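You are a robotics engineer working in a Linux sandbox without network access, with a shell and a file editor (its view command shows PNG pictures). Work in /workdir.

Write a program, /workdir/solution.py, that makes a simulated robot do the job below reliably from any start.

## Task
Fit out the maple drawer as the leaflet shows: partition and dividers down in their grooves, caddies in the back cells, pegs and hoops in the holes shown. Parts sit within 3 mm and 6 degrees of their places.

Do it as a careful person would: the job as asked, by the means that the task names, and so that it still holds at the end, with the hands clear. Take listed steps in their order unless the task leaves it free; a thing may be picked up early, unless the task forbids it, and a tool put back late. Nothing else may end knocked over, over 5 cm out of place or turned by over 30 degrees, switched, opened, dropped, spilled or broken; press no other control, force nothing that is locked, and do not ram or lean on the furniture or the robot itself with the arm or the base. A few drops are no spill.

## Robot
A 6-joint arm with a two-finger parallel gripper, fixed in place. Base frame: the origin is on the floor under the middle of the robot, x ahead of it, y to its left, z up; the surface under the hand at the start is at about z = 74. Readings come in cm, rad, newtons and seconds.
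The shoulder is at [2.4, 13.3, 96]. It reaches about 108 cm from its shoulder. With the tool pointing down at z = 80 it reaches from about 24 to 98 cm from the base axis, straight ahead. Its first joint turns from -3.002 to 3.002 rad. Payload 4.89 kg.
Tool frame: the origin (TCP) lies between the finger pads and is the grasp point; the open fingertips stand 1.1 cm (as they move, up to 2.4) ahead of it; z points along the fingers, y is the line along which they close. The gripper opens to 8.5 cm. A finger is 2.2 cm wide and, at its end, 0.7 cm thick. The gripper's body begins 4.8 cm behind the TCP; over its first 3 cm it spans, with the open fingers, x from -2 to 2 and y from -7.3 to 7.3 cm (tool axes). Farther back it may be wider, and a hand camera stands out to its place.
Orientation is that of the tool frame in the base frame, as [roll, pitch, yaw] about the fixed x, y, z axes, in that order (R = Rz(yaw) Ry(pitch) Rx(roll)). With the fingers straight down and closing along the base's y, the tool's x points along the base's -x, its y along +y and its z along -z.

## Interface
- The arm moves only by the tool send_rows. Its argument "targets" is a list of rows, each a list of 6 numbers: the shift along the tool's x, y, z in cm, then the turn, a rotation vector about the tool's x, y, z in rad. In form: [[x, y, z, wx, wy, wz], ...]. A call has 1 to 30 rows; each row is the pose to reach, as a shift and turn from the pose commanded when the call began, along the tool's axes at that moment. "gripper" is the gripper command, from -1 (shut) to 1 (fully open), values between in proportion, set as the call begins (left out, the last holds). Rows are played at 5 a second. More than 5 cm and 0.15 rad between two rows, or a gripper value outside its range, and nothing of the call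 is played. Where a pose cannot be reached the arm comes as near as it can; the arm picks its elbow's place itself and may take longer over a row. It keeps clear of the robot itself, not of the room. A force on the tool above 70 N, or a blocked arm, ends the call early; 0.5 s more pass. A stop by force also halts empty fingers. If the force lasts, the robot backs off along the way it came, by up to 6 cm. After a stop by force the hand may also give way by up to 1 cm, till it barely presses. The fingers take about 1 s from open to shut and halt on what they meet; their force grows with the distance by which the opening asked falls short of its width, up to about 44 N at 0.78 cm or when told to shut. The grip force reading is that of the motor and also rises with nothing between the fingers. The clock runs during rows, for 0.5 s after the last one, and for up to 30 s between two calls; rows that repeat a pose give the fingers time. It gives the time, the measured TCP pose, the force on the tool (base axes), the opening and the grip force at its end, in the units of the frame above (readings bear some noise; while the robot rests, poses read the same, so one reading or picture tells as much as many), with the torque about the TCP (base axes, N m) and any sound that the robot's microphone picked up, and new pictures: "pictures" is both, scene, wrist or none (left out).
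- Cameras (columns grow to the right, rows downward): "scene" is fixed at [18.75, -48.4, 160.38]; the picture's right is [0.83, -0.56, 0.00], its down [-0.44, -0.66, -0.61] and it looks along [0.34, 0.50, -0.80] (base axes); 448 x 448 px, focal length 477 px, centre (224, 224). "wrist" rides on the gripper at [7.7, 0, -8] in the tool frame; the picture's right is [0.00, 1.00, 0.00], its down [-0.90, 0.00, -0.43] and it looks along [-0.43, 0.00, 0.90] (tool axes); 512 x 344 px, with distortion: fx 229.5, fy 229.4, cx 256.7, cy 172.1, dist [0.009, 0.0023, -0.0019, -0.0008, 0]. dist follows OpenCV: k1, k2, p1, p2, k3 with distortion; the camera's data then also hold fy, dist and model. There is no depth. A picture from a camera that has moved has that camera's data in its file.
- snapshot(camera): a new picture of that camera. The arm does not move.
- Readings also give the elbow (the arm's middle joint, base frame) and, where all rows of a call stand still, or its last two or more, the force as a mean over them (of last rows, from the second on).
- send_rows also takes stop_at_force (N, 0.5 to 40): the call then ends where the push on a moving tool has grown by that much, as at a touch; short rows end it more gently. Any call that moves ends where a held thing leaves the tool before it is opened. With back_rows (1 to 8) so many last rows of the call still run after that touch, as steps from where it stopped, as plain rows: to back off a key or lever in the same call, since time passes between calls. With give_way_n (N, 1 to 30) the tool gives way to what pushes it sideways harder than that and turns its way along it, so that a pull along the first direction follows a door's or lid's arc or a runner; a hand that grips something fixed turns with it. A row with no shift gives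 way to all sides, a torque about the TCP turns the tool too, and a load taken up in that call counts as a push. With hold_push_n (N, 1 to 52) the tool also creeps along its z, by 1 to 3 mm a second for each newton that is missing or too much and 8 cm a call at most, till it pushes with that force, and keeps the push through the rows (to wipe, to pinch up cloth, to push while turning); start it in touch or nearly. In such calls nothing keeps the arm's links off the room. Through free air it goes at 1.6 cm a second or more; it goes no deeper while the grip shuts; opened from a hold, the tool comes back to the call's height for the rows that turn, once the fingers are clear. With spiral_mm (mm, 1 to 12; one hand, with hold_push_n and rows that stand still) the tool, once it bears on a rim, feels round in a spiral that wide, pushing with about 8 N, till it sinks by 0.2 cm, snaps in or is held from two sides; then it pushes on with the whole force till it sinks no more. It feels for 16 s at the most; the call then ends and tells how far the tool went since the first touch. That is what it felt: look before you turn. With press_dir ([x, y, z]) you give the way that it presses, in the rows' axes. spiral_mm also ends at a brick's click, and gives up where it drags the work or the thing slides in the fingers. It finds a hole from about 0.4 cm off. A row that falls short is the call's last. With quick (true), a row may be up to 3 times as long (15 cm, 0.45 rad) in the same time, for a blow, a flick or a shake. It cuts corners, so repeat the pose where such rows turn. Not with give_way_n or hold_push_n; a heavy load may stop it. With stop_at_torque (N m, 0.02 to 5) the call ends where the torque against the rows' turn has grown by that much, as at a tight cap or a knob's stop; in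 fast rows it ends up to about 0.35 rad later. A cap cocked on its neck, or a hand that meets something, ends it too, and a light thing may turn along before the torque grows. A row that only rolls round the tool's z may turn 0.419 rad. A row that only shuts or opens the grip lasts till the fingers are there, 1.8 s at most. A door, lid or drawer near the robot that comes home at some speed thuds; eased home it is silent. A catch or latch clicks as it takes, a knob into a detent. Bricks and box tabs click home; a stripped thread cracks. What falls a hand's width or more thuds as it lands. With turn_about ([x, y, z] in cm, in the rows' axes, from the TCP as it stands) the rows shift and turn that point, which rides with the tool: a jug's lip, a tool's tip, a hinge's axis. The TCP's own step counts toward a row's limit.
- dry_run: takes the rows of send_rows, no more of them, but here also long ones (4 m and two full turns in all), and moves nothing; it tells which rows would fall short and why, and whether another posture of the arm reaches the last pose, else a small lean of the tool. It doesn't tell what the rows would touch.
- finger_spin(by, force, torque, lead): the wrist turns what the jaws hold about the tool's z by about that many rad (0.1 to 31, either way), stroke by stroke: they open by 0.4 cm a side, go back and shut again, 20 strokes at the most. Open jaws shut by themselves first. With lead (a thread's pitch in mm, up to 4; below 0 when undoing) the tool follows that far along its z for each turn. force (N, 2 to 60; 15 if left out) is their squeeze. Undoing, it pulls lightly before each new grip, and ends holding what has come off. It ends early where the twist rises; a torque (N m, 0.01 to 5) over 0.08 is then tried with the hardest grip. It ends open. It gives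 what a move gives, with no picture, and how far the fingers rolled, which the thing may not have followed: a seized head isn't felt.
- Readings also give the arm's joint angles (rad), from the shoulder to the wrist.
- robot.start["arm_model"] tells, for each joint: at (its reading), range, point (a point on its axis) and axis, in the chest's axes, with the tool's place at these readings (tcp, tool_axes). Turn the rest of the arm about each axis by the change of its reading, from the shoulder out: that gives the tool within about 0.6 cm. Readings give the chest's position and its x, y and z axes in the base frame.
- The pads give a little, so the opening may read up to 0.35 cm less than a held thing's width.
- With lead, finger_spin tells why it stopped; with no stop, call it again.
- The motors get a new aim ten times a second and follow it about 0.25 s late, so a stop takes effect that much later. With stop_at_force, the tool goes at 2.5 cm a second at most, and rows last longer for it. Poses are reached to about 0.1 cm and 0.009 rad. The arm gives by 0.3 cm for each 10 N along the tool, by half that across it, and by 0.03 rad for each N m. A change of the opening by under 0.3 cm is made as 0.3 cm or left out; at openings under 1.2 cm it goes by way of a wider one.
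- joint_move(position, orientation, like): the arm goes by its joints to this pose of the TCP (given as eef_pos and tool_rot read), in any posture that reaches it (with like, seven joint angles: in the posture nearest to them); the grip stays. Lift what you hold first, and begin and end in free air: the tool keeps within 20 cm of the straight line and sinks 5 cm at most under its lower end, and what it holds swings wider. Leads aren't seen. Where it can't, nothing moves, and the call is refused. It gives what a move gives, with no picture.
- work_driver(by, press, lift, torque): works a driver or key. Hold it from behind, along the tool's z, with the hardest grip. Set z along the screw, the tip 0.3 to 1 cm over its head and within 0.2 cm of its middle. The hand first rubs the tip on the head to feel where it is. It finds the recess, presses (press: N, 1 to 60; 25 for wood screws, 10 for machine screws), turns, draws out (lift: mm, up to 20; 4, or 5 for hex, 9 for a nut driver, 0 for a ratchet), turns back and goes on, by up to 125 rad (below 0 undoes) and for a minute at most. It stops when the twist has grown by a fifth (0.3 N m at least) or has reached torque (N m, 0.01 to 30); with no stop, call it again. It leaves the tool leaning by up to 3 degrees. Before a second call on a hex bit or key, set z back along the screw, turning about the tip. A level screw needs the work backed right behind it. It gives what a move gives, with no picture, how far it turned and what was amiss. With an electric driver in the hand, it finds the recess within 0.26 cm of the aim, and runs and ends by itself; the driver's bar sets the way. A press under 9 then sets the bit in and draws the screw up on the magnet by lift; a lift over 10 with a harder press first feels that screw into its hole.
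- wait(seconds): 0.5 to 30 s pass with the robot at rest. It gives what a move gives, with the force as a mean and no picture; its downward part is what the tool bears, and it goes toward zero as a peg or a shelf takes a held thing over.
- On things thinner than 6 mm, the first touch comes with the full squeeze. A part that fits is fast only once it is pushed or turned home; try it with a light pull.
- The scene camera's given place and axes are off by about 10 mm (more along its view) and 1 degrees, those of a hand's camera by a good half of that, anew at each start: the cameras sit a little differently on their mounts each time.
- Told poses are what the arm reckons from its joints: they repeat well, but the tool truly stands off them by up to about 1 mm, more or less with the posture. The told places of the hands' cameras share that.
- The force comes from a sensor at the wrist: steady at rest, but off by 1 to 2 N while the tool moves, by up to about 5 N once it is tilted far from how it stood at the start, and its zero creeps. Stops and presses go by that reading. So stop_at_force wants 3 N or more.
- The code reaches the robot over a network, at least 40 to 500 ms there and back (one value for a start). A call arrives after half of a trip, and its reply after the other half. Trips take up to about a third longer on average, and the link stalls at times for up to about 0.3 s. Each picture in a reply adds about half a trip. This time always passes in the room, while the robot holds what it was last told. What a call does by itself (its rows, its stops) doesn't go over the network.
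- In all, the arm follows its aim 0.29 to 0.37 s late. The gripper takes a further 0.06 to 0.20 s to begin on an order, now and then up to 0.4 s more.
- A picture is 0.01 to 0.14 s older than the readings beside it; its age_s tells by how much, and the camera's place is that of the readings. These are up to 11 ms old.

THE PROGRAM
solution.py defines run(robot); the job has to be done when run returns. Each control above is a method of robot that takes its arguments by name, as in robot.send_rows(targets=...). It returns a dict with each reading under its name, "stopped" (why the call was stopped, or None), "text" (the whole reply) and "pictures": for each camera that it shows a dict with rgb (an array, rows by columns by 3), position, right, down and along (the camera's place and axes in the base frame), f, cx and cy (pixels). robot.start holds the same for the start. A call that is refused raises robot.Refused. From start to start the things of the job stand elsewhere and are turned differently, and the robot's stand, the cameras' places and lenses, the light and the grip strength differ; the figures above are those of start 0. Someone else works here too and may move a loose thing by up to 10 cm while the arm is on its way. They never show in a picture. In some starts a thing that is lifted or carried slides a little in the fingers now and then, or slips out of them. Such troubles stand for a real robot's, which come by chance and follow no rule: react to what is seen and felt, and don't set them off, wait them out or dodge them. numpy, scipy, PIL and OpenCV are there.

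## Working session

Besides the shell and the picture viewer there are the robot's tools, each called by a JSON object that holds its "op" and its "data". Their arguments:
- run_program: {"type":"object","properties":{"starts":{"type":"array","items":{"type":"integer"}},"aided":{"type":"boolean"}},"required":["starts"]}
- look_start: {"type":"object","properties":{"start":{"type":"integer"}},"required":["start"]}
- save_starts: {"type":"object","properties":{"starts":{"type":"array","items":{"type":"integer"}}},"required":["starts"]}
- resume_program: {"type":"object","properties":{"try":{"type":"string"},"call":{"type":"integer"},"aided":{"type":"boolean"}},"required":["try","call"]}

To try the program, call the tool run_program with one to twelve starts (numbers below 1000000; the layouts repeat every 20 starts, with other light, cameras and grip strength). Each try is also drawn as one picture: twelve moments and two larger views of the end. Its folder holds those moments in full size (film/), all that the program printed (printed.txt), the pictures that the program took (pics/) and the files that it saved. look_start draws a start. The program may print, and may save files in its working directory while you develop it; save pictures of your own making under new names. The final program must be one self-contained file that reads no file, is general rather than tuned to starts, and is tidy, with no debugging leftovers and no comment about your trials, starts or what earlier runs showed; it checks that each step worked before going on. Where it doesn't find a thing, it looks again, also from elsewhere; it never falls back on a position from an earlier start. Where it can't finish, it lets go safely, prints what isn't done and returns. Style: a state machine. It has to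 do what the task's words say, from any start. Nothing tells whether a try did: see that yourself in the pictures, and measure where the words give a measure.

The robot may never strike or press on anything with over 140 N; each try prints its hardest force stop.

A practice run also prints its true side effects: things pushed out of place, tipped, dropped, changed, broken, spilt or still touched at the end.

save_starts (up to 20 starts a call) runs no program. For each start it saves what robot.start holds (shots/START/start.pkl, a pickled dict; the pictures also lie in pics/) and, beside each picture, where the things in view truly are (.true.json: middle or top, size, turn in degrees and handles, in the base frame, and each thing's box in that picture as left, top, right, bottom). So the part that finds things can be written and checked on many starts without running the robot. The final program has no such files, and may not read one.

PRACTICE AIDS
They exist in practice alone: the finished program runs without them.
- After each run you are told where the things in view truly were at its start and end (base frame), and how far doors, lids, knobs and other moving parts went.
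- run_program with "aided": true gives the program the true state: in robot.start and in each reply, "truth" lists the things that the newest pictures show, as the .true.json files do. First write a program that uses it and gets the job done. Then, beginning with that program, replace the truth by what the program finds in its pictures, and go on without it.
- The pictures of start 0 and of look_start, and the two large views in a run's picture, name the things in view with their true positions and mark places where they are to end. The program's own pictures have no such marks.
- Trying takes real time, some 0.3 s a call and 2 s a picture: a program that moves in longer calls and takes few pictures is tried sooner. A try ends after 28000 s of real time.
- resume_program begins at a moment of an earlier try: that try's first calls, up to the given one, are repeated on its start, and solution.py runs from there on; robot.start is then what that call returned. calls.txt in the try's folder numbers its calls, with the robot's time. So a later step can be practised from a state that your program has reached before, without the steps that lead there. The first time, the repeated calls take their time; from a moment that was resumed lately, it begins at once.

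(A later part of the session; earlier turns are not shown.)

```bash
cd /workdir; ls; ls dev; wc -l src/*.py; cat dev/mk.sh; cat dev/ev.sh; cat dev/lg.sh; diff -r dev/src_028 src
```

```text
dev
log.txt
pics
runs
shots
solution.py
src
start0
a1.py
a2.py
a3.py
a4.py
a5.py
a6.py
a7.py
b1.py
b2.py
b3.py
b4.py
b5.py
b6.py
base.py
base2.py
build.sh
c0.npy
c1.py
c2.py
c3.py
c4.py
cache
cal0.py
cal_007.pkl
cal_008_start28.pkl
cal_008_start29.pkl
cal_008_start30.pkl
cal_008_start31.pkl
cal_008_start32.pkl
cal_008_start33.pkl
cal_008_start34.pkl
cal_008_start35.pkl
cal_008_start36.pkl
cal_008_start37.pkl
cal_008_start38.pkl
cal_008_start39.pkl
cal_s40.pkl
cal_s41.pkl
cal_s42.pkl
cal_s43.pkl
cal_s44.pkl
cal_s45.pkl
cal_s46.pkl
cal_s47.pkl
cal_s48.pkl
cal_s49.pkl
cal_s50.pkl
cal_s51.pkl
cal_s52.pkl
cal_s53.pkl
cal_s54.pkl
cal_s55.pkl
cal_s56.pkl
cal_s57.pkl
cal_s58.pkl
cal_s59.pkl
col.py
cols.pkl
cs.py
d1.py
d2.py
d3.py
d4.py
d5.py
d6.py
d7.py
d8.py
data.py
devlog.py
drop.py
e.py
e1.py
e2.py
e3.py
e4.py
ed.py
ev.sh
exp1.py
exp2.py
exp3.py
exp4.py
f1.py
f2.py
fake.py
fs.py
g1.py
g2.py
g25.txt
g3.py
gap.py
geo.py
gp.py
held.pkl
k1.txt
kin.py
kinds.py
lg.sh
lib.py
m1.py
m2.py
m3.py
m4.py
m5.py
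m6.py
m_a.png
m_b.png
mk.sh
mk1.txt
mk2.txt
mkcases.py
mont.py
o.txt
o1.txt
o2.txt
o3.txt
p1.py
p2.py
p3.py
p4.py
p5.py
pegs.pkl
pegw.pkl
q1.py
q2.py
q3.py
r1.txt
r2.txt
rec.py
rp.py
s1.py
s2.py
s3.py
set_all.py
set_b.py
set_g.py
set_s.py
set_x.py
show.py
showc.py
sim.py
src_013
src_015
src_019
src_020
src_021
src_022
src_023
src_024
src_025
src_026
src_028
st1.py
st2.py
st3.py
st4.py
st5.py
st6.py
st7.py
st8.py
st9.py
sum1.py
sv.py
t.png
t1.png
t1.py
t10.py
t11.py
t12.py
t13.py
t14.py
t15.py
t15a.txt
t15b.txt
t16.py
t17.py
t18.py
t19.py
t2.png
t2.py
t3.png
t3.py
t4.png
t4.py
t5.py
t6.py
t7.py
t8.py
t9.py
tail.py
u1.py
u10.py
u11.py
u12.py
u13.py
u14.py
u2.py
u3.py
u4.py
u5.py
u6.py
u7.py
u8.py
u9.py
v1.py
v10.py
v2.py
v3.py
v4.py
v5.py
v6.py
v7.py
v8.py
v9.py
vw.py
w.py
w_40.pkl
w_41.pkl
w_42.pkl
w_43.pkl
w_44.pkl
w_45.pkl
w_46.pkl
w_47.pkl
w_48.pkl
w_49.pkl
w_a.png
w_b.png
x1.py
   111 src/a_base.py
   217 src/b2_shapes.py
   122 src/b_arm.py
   117 src/c_camera.py
    76 src/d_fit.py
    82 src/e_drawer.py
   216 src/f_search.py
   479 src/g_world.py
   319 src/h_plan.py
   464 src/i_job.py
  2203 total
#!/bin/bash
# mk.sh dev|final [extra dev files]
cd /workdir; F="src/a_base.py src/b_arm.py src/b2_shapes.py src/c_camera.py src/d_fit.py src/e_drawer.py src/f_search.py src/g_world.py src/h_plan.py src/i_job.py"
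m=$1; shift
if [ $m = dev ]; then cat $F dev/devlog.py "$@" dev/tail.py > solution.py; else cat $F | grep -v '#dev$' > solution.py; fi
python -c "compile(open('solution.py').read(),'s','exec')"; wc -l solution.py
#!/bin/bash
# ev.sh BATCH: unusual events per start
for d in /workdir/runs/$1_*; do echo "== $(basename $d)"; awk '/^ *[0-9]+\.[0-9] /{t=$1; st=$2; nm=$3; if(st=="search"||st=="shove"||st=="set_aside"||st=="straighten"||st=="reorient") printf "%d:%s(%s) ",t,st,nm} /LOSE/{printf "[LOSE in %s%s] ",st,($0~/left the tool/?" slip":"")} /GIVE UP/{printf "GIVEUP "} /DROPPED/{printf "DROP "} END{print ""}' $d/log.txt; done
#!/bin/bash
# lg.sh RUN t0 t1 [width]: log lines between two clock times
awk -v a=$2 -v b=$3 '/^ *[0-9]+\.[0-9] /{t=$1} t>=a&&t<=b' /workdir/runs/$1/log.txt | sed 's/  */ /g' | cut -c1-${4:-170}
diff -r dev/src_028/g_world.py src/g_world.py
163,164c163,164
< SLIPS = [(0.03, (0.1, 0.02, 0.003), (-0.6, -0.3, 0.3, 0.6), [0], [0]),
<          (0.0, (0.005, 0.15, 0.003), [0], np.arange(0.3, 2.5, 0.2), [0]),
---
> SLIPS = [(0.0, (0.005, 0.15, 0.003), [0], np.arange(0.3, 2.5, 0.2), [0]),
>          (0.03, (0.1, 0.02, 0.003), (-0.6, -0.3, 0.3, 0.6), [0], [0]),
450,451c450,454
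<     def track_held(self, part, view, loose):
<         """Follow a part in the fingers, where it may have slid, and swung too if it is loose; False if not seen."""
---
>     def track_held(self, part, view, loose, shifted=False):
>         """Follow a part in the fingers; False if it is not seen.
> 
>         It may always have slid down, sideways too if it is said to have shifted, and a loose one may also have swung.
>         """
466c469
<         for doubt, slack, *starts in SLIPS[:2 + loose]:
---
>         for doubt, slack, *starts in SLIPS[:3 if loose else 2 if shifted else 1]:
diff -r dev/src_028/i_job.py src/i_job.py
25c25
<         self.sighting, self.first_hold, self.loose = [], None, False
---
>         self.sighting, self.first_hold, self.loose, self.catches = [], None, False, 0
121c121,122
<         self.world.track_held(self.part, view, self.loose)
---
>         shifted = self.catches % 2 or norm(self.hold.p - self.first_hold.p) > 0.6
>         self.world.track_held(self.part, view, self.loose, shifted)
286c287
<         part.views, part.slot = [], None
---
>         part.views, part.slot, self.catches = [], None, 0
291c292
<         self.count(f"carry the {self.slot.name}", 24)
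---
>         self.count(f"carry the {self.slot.name}", 30)
338c339
<         self.count(f"line up the {self.slot.name}", 16)
---
>         self.count(f"line up the {self.slot.name}", 20)
365c366
<         attempt = self.count(f"get the {self.slot.name} down into its place", 10)
---
>         attempt = self.count(f"get the {self.slot.name} down into its place", 13)
385a387
>         self.hold, self.catches = self.first_hold, self.catches + 1
387c389
<             self.hold, self.loose = self.first_hold, kind is HOOPS or not self.loose
---
>             self.loose = kind is HOOPS or not self.loose
406c408
<         if self.holding() and self.count(f"straighten the {self.slot.name}", 9) % 3 == 0:
---
>         if self.holding() and self.count(f"straighten the {self.slot.name}", 12) % 3 == 0:
```

```bash
cd /workdir; cat src/i_job.py
```

```text
# ------------------------------------------------------------------------------ the job

# Camera places, points to look at and yaws of the hand that cover the table within the arm's reach.
SURVEY = [((48, 15, 124), (60, 15), 0), ((36, -24, 114), (42, -22), -0.3), ((55, -6, 112), (58, -8), -1.5),
          ((58, -32, 112), (61, -38), -1.5), ((66, -28, 112), (83, -28), -0.3), ((68, 6, 114), (88, 2), 0),
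          ((70, 30, 112), (68, 42), 1.4), ((46, 54, 112), (60, 44), 0.3)]
CLOSE_VIEWS = [((0, -8, 25), 1.4), ((-12, 0, 23), 0), ((0, -3, 25), -1.4)]
WIGGLES = (0.14, 0.22, 0.32)


class Stuck(Exception):
    """The job cannot go on."""


class Job:
    """The state machine. Each state is a method that returns the next state, or None at the end."""

    def __init__(self, robot):
        self.robot, self.arm, self.world = robot, Arm(robot), World()
        self.planner = Planner(self.arm, self.world)
        self.tries = collections.Counter()
        self.slot = self.part = self.plan = self.aside = self.hold = self.target = self.stirred = None
        self.sighting, self.first_hold, self.loose, self.catches = [], None, False, 0

    def run(self):
        state = self.survey
        try:
            while state:
                self.robot.tag = state.__name__; log("%6.1f" % self.arm.reply["clock"], state.__name__, self.slot.name if self.slot else "", self.arm.pose.p, "w", self.arm.width)  #dev
                state = state()
        except Exception as trouble:
            log(traceback.format_exc())  #dev
            self.give_up(trouble)

    # Helpers of the states.

    def count(self, what, most):
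        """Count another try at something for the present slot."""
        key = what, SLOTS.index(self.slot) if self.slot else None
        self.tries[key] += 1
        if self.tries[key] > most:
            raise Stuck(f"could not {what}")
        return self.tries[key]

    def picture(self):
        reply = {**self.arm.reply, **self.robot.snapshot(camera="wrist")}
        set_truth(reply)  #dev
        return View(reply, self.world.lens)

    def holding(self):
        """Whether the part is still in the fingers; it is taken to move with them."""
        if self.hold:
            self.part.pose = self.arm.pose @ self.hold
        return bool(self.hold) and self.arm.width > 0.25

    def travel(self, end, width=None):
        """Go over everything to a pose, or to above it if things are in the way."""
        first, second = self.planner.route(end, self.part if self.holding() else None)
        return self.arm.move(first, first, second, rest=2, width=width)

    def look_from(self, eye, target, yaw):
        pose = self.planner.viewpoint(np.array(eye, float), np.array(target, float), yaw)
        if pose:
            self.travel(pose)
        return self.picture()

    def look_over_table(self, attempt=1):
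        shift = np.array([-4, 5, 3]) * (attempt - 1)
        return [self.look_from(eye + shift, (*target, PEGBOARD_Z), yaw) for eye, target, yaw in SURVEY]

    def look_around(self, point, radius, height, count=4):
        heading = self.arm.posture(Frame(point, DOWN))[0]
        target = np.r_[point[:2], max(point[2], TABLE_Z + 3)]
        yaws = heading + np.linspace(-2.3, 2.3, count) * (1 if self.arm.split(self.arm.aim)[6] < heading else -1)
        return [self.look_from(target + spin(yaw) @ [-radius, 0, height], target, yaw) for yaw in yaws]

    def let_go(self):
        self.hold, self.world.failures, self.world.blocked = None, [], []
        self.arm.jaws(min(self.arm.width + 1.0, WIDEST))
        self.arm.move(self.arm.aim.backed(2), self.arm.aim.backed(HOVER + 1), stride=2.0, rest=2)

    def lose(self):
        """Forget the part. One that has slipped out of the fingers did so a little way back, and has fallen."""
        log("   LOSE", self.arm.pose.p, self.arm.reply["stopped"], self.arm.reply.get("heard"))  #dev
        if self.hold:
            self.world.suspect(self.plan.pick.p)
            back = (self.plan.pick.p - self.arm.pose.p) * [1, 1, 0]
            self.part.pose = self.part.pose.shifted(unit(back) * min(norm(back), 5)).at_height(TABLE_Z)
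        self.hold = None
        self.world.forget(self.part)
        return self.search

    def height(self):
        """How far the held part is above its goal."""
        return self.arm.pose.p[2] - self.target.p[2]

    def goals(self):
        return self.aside or self.world.goals(self.slot)

    def aim_at(self, goals):
        """Set the tool's target for the held part from what is known now; False if there is none."""
        self.hold = self.arm.pose.inverse() @ self.part.pose
        planners = self.planner, self.planner.bolder()
        targets = (planner.place(self.part, self.hold, self.arm.width, goals)[1] for planner in planners)
        self.target = next(filter(None, targets), None)
        return bool(self.target)

    def aim_aside(self, berth=True):
        """Set a target for putting the held part down, to take it anew; False if there is none."""
        asides = itertools.islice(self.planner.asides(self.part), 0 if berth else 1, None)
        self.aside = next((poses for poses in asides if poses and self.aim_at(poses)), None)
        return bool(self.aside)

    def measure(self):
        """Look at the held part and the drawer together; False if the part is gone or the drawer has moved."""
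        if not self.holding():
            return False
        view = self.picture()
        shifted = self.catches % 2 or norm(self.hold.p - self.first_hold.p) > 0.6
        self.world.track_held(self.part, view, self.loose, shifted)
        found = self.world.track_drawer([view])
        return (self.aim_at([nearest(self.goals(), self.part.pose)]) or self.aim_at(self.goals())) and found

    def pinned(self):
        """Whether the held part is a hoop that is to be stood in holes."""
        return self.part.kind is HOOPS and (self.target @ self.hold).R[2, 2] > 0.9

    def pins_in(self):
        """Whether a picture shows the held peg or hoop in its holes."""
        part, view = self.part, self.picture()
        if part.kind is PEGS:
            return self.world.sits(part, self.slot, [view])
        goal, seen = nearest(self.goals(), part.pose), self.world.track_held(part, view, True)
        errors = part.pose(HOOP_PINS) - goal(HOOP_PINS)
        log("   pins", seen, *errors)  #dev
        return seen and norm(errors[:, :2]).max() < 0.7 and errors[:, 2].max() < 0.3

    def plumb(self):
        """Make up for what is still wrong with the tool's turn, so that the part's lowest end comes down true."""
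        shape, pose = self.part.shape, self.target @ self.hold
        foot = self.hold(shape.middle - np.abs(pose.R[2]) @ shape.size / 2 * pose.R[2])
        self.target = Frame(self.target(foot) - self.arm.pose.R @ foot, self.arm.aim.R)

    def lower(self, force):
        """Go down by feel, very slowly where the part meets its place."""
        arm, inside = self.arm, self.part.kind.entry - 0.55
        if self.height() < inside or arm.feel(arm.aim.at_height(self.target.p[2] + inside), force - 0.5, 0.15):
            arm.feel(arm.aim.at_height(self.target.p[2] - 0.5), force)

    def wiggle(self, radius):
        """Circle with a light push on the part, so that it drops over the edge that it has caught on."""
        arm, twist = self.arm, radius / max(20, 1.5 * self.part.shape.size[0])
        outside = self.height() > self.part.kind.entry - 0.3
        arm.move(self.target.at_height(arm.pose.p[2] - 0.18), rest=0)
        middle, hold = arm.aim @ self.hold, self.hold.inverse()
        poses = [Frame(middle.p + spin(phase) @ [radius, 0, 0], spin(twist * np.sin(2.5 * phase)) @ middle.R) @ hold
                 for phase in np.linspace(0, 3 * np.pi, 16)]
        arm.play(poses + [arm.aim], **({"stop_at_force": 6} if outside else {}))

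    # The states.

    def survey(self):
        """Look over the table, learn the camera from the pegboard, and find all things."""
        attempt = self.count("find the drawer", 3)
        views = self.look_over_table(attempt)
        guesses = [guess for view in views for guess in grid_guesses(view, 1)]
        if not guesses:
            return self.survey
        grid = max(guesses, key=lambda guess: len(guess[1].holes))[0].p
        views += [self.look_from(grid + offset, grid, yaw) for offset, yaw in CLOSE_VIEWS]
        self.world.lens.mount = np.zeros(6)
        self.world.drawer = calibrate(views, self.world.lens)
        if not self.world.drawer:
            return self.survey
        log("  mount", self.world.lens.mount, "drawer", self.world.drawer.p, self.world.drawer.yaw)  #dev
        self.world.table = Table(views)
        self.world.update(views[:len(SURVEY) + 1])
        if any(map(self.world.missing, STOCK)):
            self.world.update(self.look_over_table(attempt + 1))
        self.world.table.add(self.world.things())
        self.world.berths += [(HOOP, part.pose @ Frame(HOOP.foot)) for part in self.world.parts
                              if part.kind is HOOPS and not part.askew]
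        return self.choose

    def choose(self):
        """Choose a part and a way to take it: one that has fallen into the drawer, or one for the next step."""
        world = self.world
        if self.stirred is not None:
            return self.review
        if not world.empty_slots():
            return self.inspect
        loose = [part for part in world.parts if not part.slot and part.kind not in FIXTURES]
        self.slot = ([world.next_slot(part) for part in loose if world.in_drawer(part)] + world.empty_slots())[0]
        parts = [part for part in loose if part.kind is self.slot.kind]
        if not any(world.missing(slot.kind) for slot in world.empty_slots()):
            world.lost = []
        elif self.tries["misses"] < 4:
            return self.search
        self.plan = self.planner.plan(parts)
        if not self.plan:
            world.lost, world.failures, world.blocked = world.lost or [part.middle for part in parts], [], []
            return self.search
        self.part, self.slot, self.tries["misses"] = self.plan.part, world.next_slot(self.plan.part), 0
        if isinstance(self.plan, Shove):
            return self.shove
        self.aside = self.plan.aside
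        return self.approach

    def shove(self):
        """Push or drag a fallen part, which the fingers cannot get round, clear of its neighbours."""
        self.count(f"push the {self.slot.name} clear", 6)
        arm, (part, start, end, drags) = self.arm, self.plan
        way = (end.p - start.p) * [1, 1, 0]
        self.world.blocked.append(start)
        self.travel(start.backed(HOVER), 0)
        if arm.feel(start.backed(HOVER), 10) and arm.feel(start):
            if not drags:
                arm.move(end, stride=0.25, stop_at_force=8)
            elif not arm.feel(start.backed(-2.5), 4):
                arm.play(arm.between(arm.aim, arm.aim.shifted(way), max(0.2, norm(way) / 29), 1), hold_push_n=4)
            log("   shoved", drags, arm.pose.p - start.p, end.p - start.p, arm.force, (arm.reply["stopped"] or "")[:50])  #dev
            part.pose = part.pose.shifted((arm.pose.p - start.p) * [1, 1, 0])
            arm.move(arm.aim.shifted(UP if drags else -unit(way)))
        arm.move(arm.aim.backed(HOVER), stride=2.0)
        return self.lose()

    def review(self):
        """Look at where a fallen part was taken from, or one would not go in, for things that are out of place."""
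        point, self.stirred = self.stirred, None
        self.world.update(self.look_around(point, 13, 29), point)
        return self.choose

    def search(self):
        """Look again for what is missing: where it may be, there from closer, all over the table, in the drawer."""
        attempt = self.count(f"find a {self.slot.name} that can be taken", 16)
        world, (rounds, step) = self.world, divmod(self.tries["misses"], 4)
        if step == 2 or not world.lost:
            world.update(self.look_over_table(1 + attempt % 2))
        else:
            point = world.drawer([0, 9, 0]) if step == 3 else world.lost[-1 - rounds % len(world.lost)]
            world.update(self.look_around(point, *((9, 24, 5) if step == 1 else (13, 29))), point, rounds > 0)
        self.tries["misses"] += 1
        return self.choose

    def approach(self):
        """Hover over the part and see where it is now."""
        self.count(f"get at the {self.slot.name}", 16)
        log("   plan cost %.2f" % self.plan.cost, "grip", self.plan.grip.tool.p, "lean %.2f" % angle(self.plan.pick.R[:, 2], -UP), "open", self.plan.opening, "roll %.2f" % self.arm.posture(self.plan.pick)[1])  #dev
        self.travel(self.plan.pick.backed(HOVER), self.plan.opening)
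        self.arm.feel(self.plan.pick.backed(HOVER), 10)
        self.sighting = [self.picture()]
        if not self.world.track(self.part, self.sighting):
            return self.lose()
        grips = self.part.kind.all_grips if self.aside else self.part.kind.grips
        plans = (planner.pick(self.part, self.goals(), grips) for planner in (self.planner, self.planner.bolder()))
        before, self.plan = self.plan, next(filter(None, plans), None)
        if not self.plan:
            return self.choose
        change = before.pick.step_to(self.plan.pick)
        return self.grasp if norm(change[:3]) < 1.5 and norm(change[3:]) < 0.3 else self.approach

    def grasp(self):
        """Put the fingers round the part, check that it is between them, and close them."""
        arm, part, pick = self.arm, self.part, self.plan.pick
        if part.askew or part.pose.R[2, 2] < 0.9:
            self.world.failures.append((part.middle, self.plan.grip.width))
        arm.move(pick.backed(5.0), pick.backed(3.0), rest=0, width=self.plan.opening, stop_at_force=10)
        reached = arm.feel(pick)
        log("   at pick", arm.pose.step_to(pick) * [1, 1, 1, 1e3, 1e3, 1e3], (arm.reply["stopped"] or "")[:60])  #dev
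        seen = self.world.track(part, [self.picture()], self.sighting, 0.3)
        step = min((arm.pose.step_to(part.pose @ way @ self.plan.grip.tool) for way in part.kind.sames), key=norm)
        if not seen or (np.abs(step[:3]) > [0.6, 0.4, 0.5]).any():
            self.world.blocked += [] if reached else [pick]
            arm.move(arm.aim.backed(HOVER), stride=2.0)
            return self.lose()
        arm.jaws(0)
        log("   closed", arm.width, "step", step)  #dev
        if abs(arm.width - self.plan.grip.width) > 0.35:
            arm.jaws(self.plan.opening)
            arm.move(arm.aim.backed(HOVER), stride=2.0)
            return self.lose()
        self.hold = self.first_hold = Frame().nudged(step * [1, 0, 1, 0, 1, 0]) @ self.plan.grip.tool.inverse()
        self.loose = arm.width > 5 if part.kind in BOARDS else part.askew or arm.width < 1
        self.stirred = part.middle if part.askew and self.planner.neighbours(part) else None
        part.views, part.slot, self.catches = [], None, 0
        return self.carry

    def carry(self):
        """Lift the part and take it to above its goal."""
        self.count(f"carry the {self.slot.name}", 30)
        if self.holding() and (self.aim_at(self.goals()) or self.aim_aside()):
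            step = self.arm.pose.step_to(self.target)
            if not self.aside and norm(step[:2]) < 0.5 and abs(step[2]) < 1.5 and norm(step[3:]) < 0.1:
                return self.insert
            if self.pinned() and self.arm.width < 1 and 0.8 > self.part.pose.R[2, 2] > -0.3:
                self.arm.move(*self.planner.uprighting(self.part), rest=0)
                log("   stood up", self.holding(), self.part.pose.R[2], self.arm.stopped)  #dev
            self.arm.move(self.arm.aim.raised(2.0), stride=1.2, rest=0)
        if self.holding() and self.target:
            self.travel(self.target.raised(self.part.kind.entry + 2.5))
        if not self.holding():
            return self.lose()
        if not self.target:
            raise Stuck(f"could not bring the {self.slot.name} to its place")
        return self.carry if self.arm.stopped else self.set_aside if self.aside and not self.pinned() else self.align

    def set_aside(self):
        """Put the part down by feel, to take it anew with a better grip. A board has to drop into the rack's slot."""
        arm, part = self.arm, self.part
        self.measure()
        if self.holding() and self.target:
            arm.move(self.target.at_height(arm.aim.p[2]), self.target.raised(4.0), stride=2.0, rest=0)
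            arm.settle(self.target.raised(2.8), 0.006)
            self.measure()
        if not (self.holding() and self.target):
            return self.carry
        self.plumb()
        highest = 0.8
        for offset in (0, 0.25, -0.25, 0.5, -0.5, 0, 0.25, -0.25):
            aim = self.target.shifted(offset * (self.target @ self.hold).R[:, 1])
            arm.move(arm.aim.at_height(aim.p[2] + highest + 1.9), aim.raised(highest + 1.9), stride=1.0)
            arm.feel(aim.raised(-1.0), 4)
            highest = max(highest, self.height())
            log("   aside %.2f" % self.height(), part.pose.R[2], arm.force, (arm.reply["stopped"] or "")[:50])  #dev
            if not self.holding():
                return self.lose()
            if self.height() < max(0.8, highest - 1.0) or part.kind not in BOARDS:
                part.pose = part.pose.raised(-self.height())
                self.let_go()
                part.views = [self.picture()]
                seen = self.world.track(part, self.look_around(part.middle, 13, 29, 3))
                return self.choose if seen else self.lose()
        return self.carry

    def align(self):
        """Bring the part just above its place, by what the camera shows of both."""
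        self.count(f"line up the {self.slot.name}", 20)
        tolerances = [0.008, 0.008, self.part.kind.play]
        for attempt in range(4):
            if not self.measure():
                return self.reorient if self.holding() else self.lose()
            hover = self.target.raised(self.part.kind.entry + 1.2)
            log("   off", hover.p - self.arm.pose.p, turn_vector(hover.R @ self.arm.pose.R.T) * 1e3)  #dev
            near = norm(hover.p - self.arm.pose.p) < 0.3
            if attempt and near and (attempt > 1 or self.arm.turned_as(hover, tolerances)):
                break
            if self.height() > self.part.kind.entry + 3.5:
                self.arm.move(hover.at_height(self.arm.aim.p[2]), hover.raised(1.0), stride=2.0, rest=0)
            if not self.holding() or not self.arm.settle(hover, tolerances):
                return self.carry
        return self.insert

    def reorient(self):
        """Look for the drawer from higher up, with the part in the hand."""
        self.count(f"find the drawer for the {self.slot.name}", 3)
        views = self.look_around(self.world.drawer([0, 6, 0]), 12, 36)
        if self.holding() and not self.world.track_drawer(views):
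            self.world.find_drawer(views)
        return self.carry

    def insert(self):
        """Lower the part by feel, and search in small circles where it catches."""
        arm, kind = self.arm, self.part.kind
        attempt = self.count(f"get the {self.slot.name} down into its place", 13)
        self.plumb()
        arm.move(self.target.raised(min(self.height(), kind.entry + 0.7)), rest=0)
        for caught in range(4):
            self.lower(4 + 2 * caught)
            log("   down %.2f" % self.height(), (arm.pose.p - self.target.p)[:2], arm.force, arm.reply["wrist_torque"], (arm.reply["stopped"] or "")[:50])  #dev
            if not self.holding():
                return self.lose()
            if self.height() < (1.5 if kind.entry > 1.5 else 0.28 if caught < 3 else 0.65):
                smooth = caught == 0 and attempt == 1 and not self.loose and norm(self.hold.p - self.first_hold.p) < 0.3
                if kind not in (HOOPS, PEGS) or smooth or attempt > 7 or self.pins_in():
                    return self.centre
                break
            if caught == 3 or kind in BOARDS and self.height() > 3.6 and caught >= min(attempt - 1, 2):
                break
            if kind is PEGS:
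                arm.play([arm.aim] * 10, hold_push_n=10, spiral_mm=3 + caught, press_dir=list(-arm.aim.R[2]))
            else:
                self.wiggle(WIGGLES[caught])
            log("   searched %.2f" % self.height(), (arm.pose.p - self.target.p)[:2], arm.force, arm.reply["wrist_torque"], (arm.reply["stopped"] or "")[:70])  #dev
        arm.move(arm.aim.at_height(self.target.p[2] + kind.entry + 4), stride=1.0, rest=2)
        self.hold, self.catches = self.first_hold, self.catches + 1
        if kind not in BOARDS:
            self.loose = kind is HOOPS or not self.loose
        if not self.holding():
            return self.lose()
        if kind in BOARDS:
            return self.straighten
        if attempt % 3 == 0:
            self.stirred = self.target.p
        return self.carry if attempt % 3 == 0 and self.aim_aside(not self.aside) else self.align

    def straighten(self):
        """Press a board that has caught, and so may have swung in the fingers, lightly onto the drawer's flat rim."""
        arm, part = self.arm, self.part
        rims = [self.world.drawer @ rim.raised(part.shape.size[2]) @ way for rim in RIMS for way in BOTH_WAYS]
        if self.aim_at(rims) and arm.move(self.target.raised(4.0), stride=3.0):
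            arm.feel(self.target.raised(-2.0), 12)
            arm.move(arm.aim.raised(-0.2), rest=3)
            log("   on rim %.2f" % self.height(), arm.force, (arm.reply["stopped"] or "")[:50])  #dev
            if self.holding():
                self.hold = arm.pose.inverse() @ part.pose.at_height(rims[0].p[2] - 0.1)
        if self.holding() and self.count(f"straighten the {self.slot.name}", 12) % 3 == 0:
            self.aim_aside()
        return self.carry

    def centre(self):
        """Slide a board in its grooves till its notches are where the cross dividers will come down."""
        arm, world = self.arm, self.world
        for _ in range(4 * (self.part.kind in (PARTITIONS, LONGS))):
            views = [self.picture()]
            if not (self.holding() and world.track_drawer(views)):
                break
            shift = world.drawer.local(world.fit_seated(self.part, self.slot, views).p)[0]
            log("   centre %.2f" % shift)  #dev
            if abs(shift) < 0.05:
                break
            aim = arm.aim.shifted(-np.clip(shift, -0.25, 0.25) * world.drawer.R[:, 0])
            arm.move(aim.raised(0.5), aim, stride=0.5, rest=2)
        return self.release if self.holding() else self.lose()

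    def release(self):
        """Let go, back off, and check that the part sits in its place."""
        self.let_go()
        views = [self.picture()]
        self.world.track_drawer(views)
        if self.aside:
            self.part.pose = nearest(self.aside, self.part.pose)
            return self.choose if self.world.track(self.part, views) else self.lose()
        if not self.world.sits(self.part, self.slot, views):
            return self.lose()
        self.world.seat(self.part, self.slot)
        return self.choose

    def inspect(self):
        """Look at the finished drawer from four sides, and go back to whatever is out of place."""
        self.count("get all parts to stay in their places", 3)
        middle = self.world.drawer([0, 9, 0])
        self.world.update(self.look_around(middle, 12, 31), middle)
        if self.world.empty_slots():
            return self.choose
        print("All parts sit in their places.")
        return None

    def give_up(self, trouble):
        """Put down what the hand holds, draw back, and tell what is left to do."""
        log("GIVE UP", trouble)  #dev
        if self.holding() and self.aim_at(self.planner.clearings(self.part, [self.part.pose.R])):
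            self.travel(self.target.raised(3.0))
        if self.holding():
            self.arm.feel(self.arm.aim.at_height(TABLE_Z + 2.5))
            self.let_go()
        self.arm.move(self.arm.drawn_in(self.arm.aim.at_height(max(self.arm.aim.p[2], TABLE_Z + 22))))
        left = collections.Counter(slot.name for slot in self.world.empty_slots())
        print(f"Stopped: {trouble}. Not in place:", ", ".join(f"{count} x {name}" for name, count in left.items()))


def run(robot):
    Job(robot).run()
```

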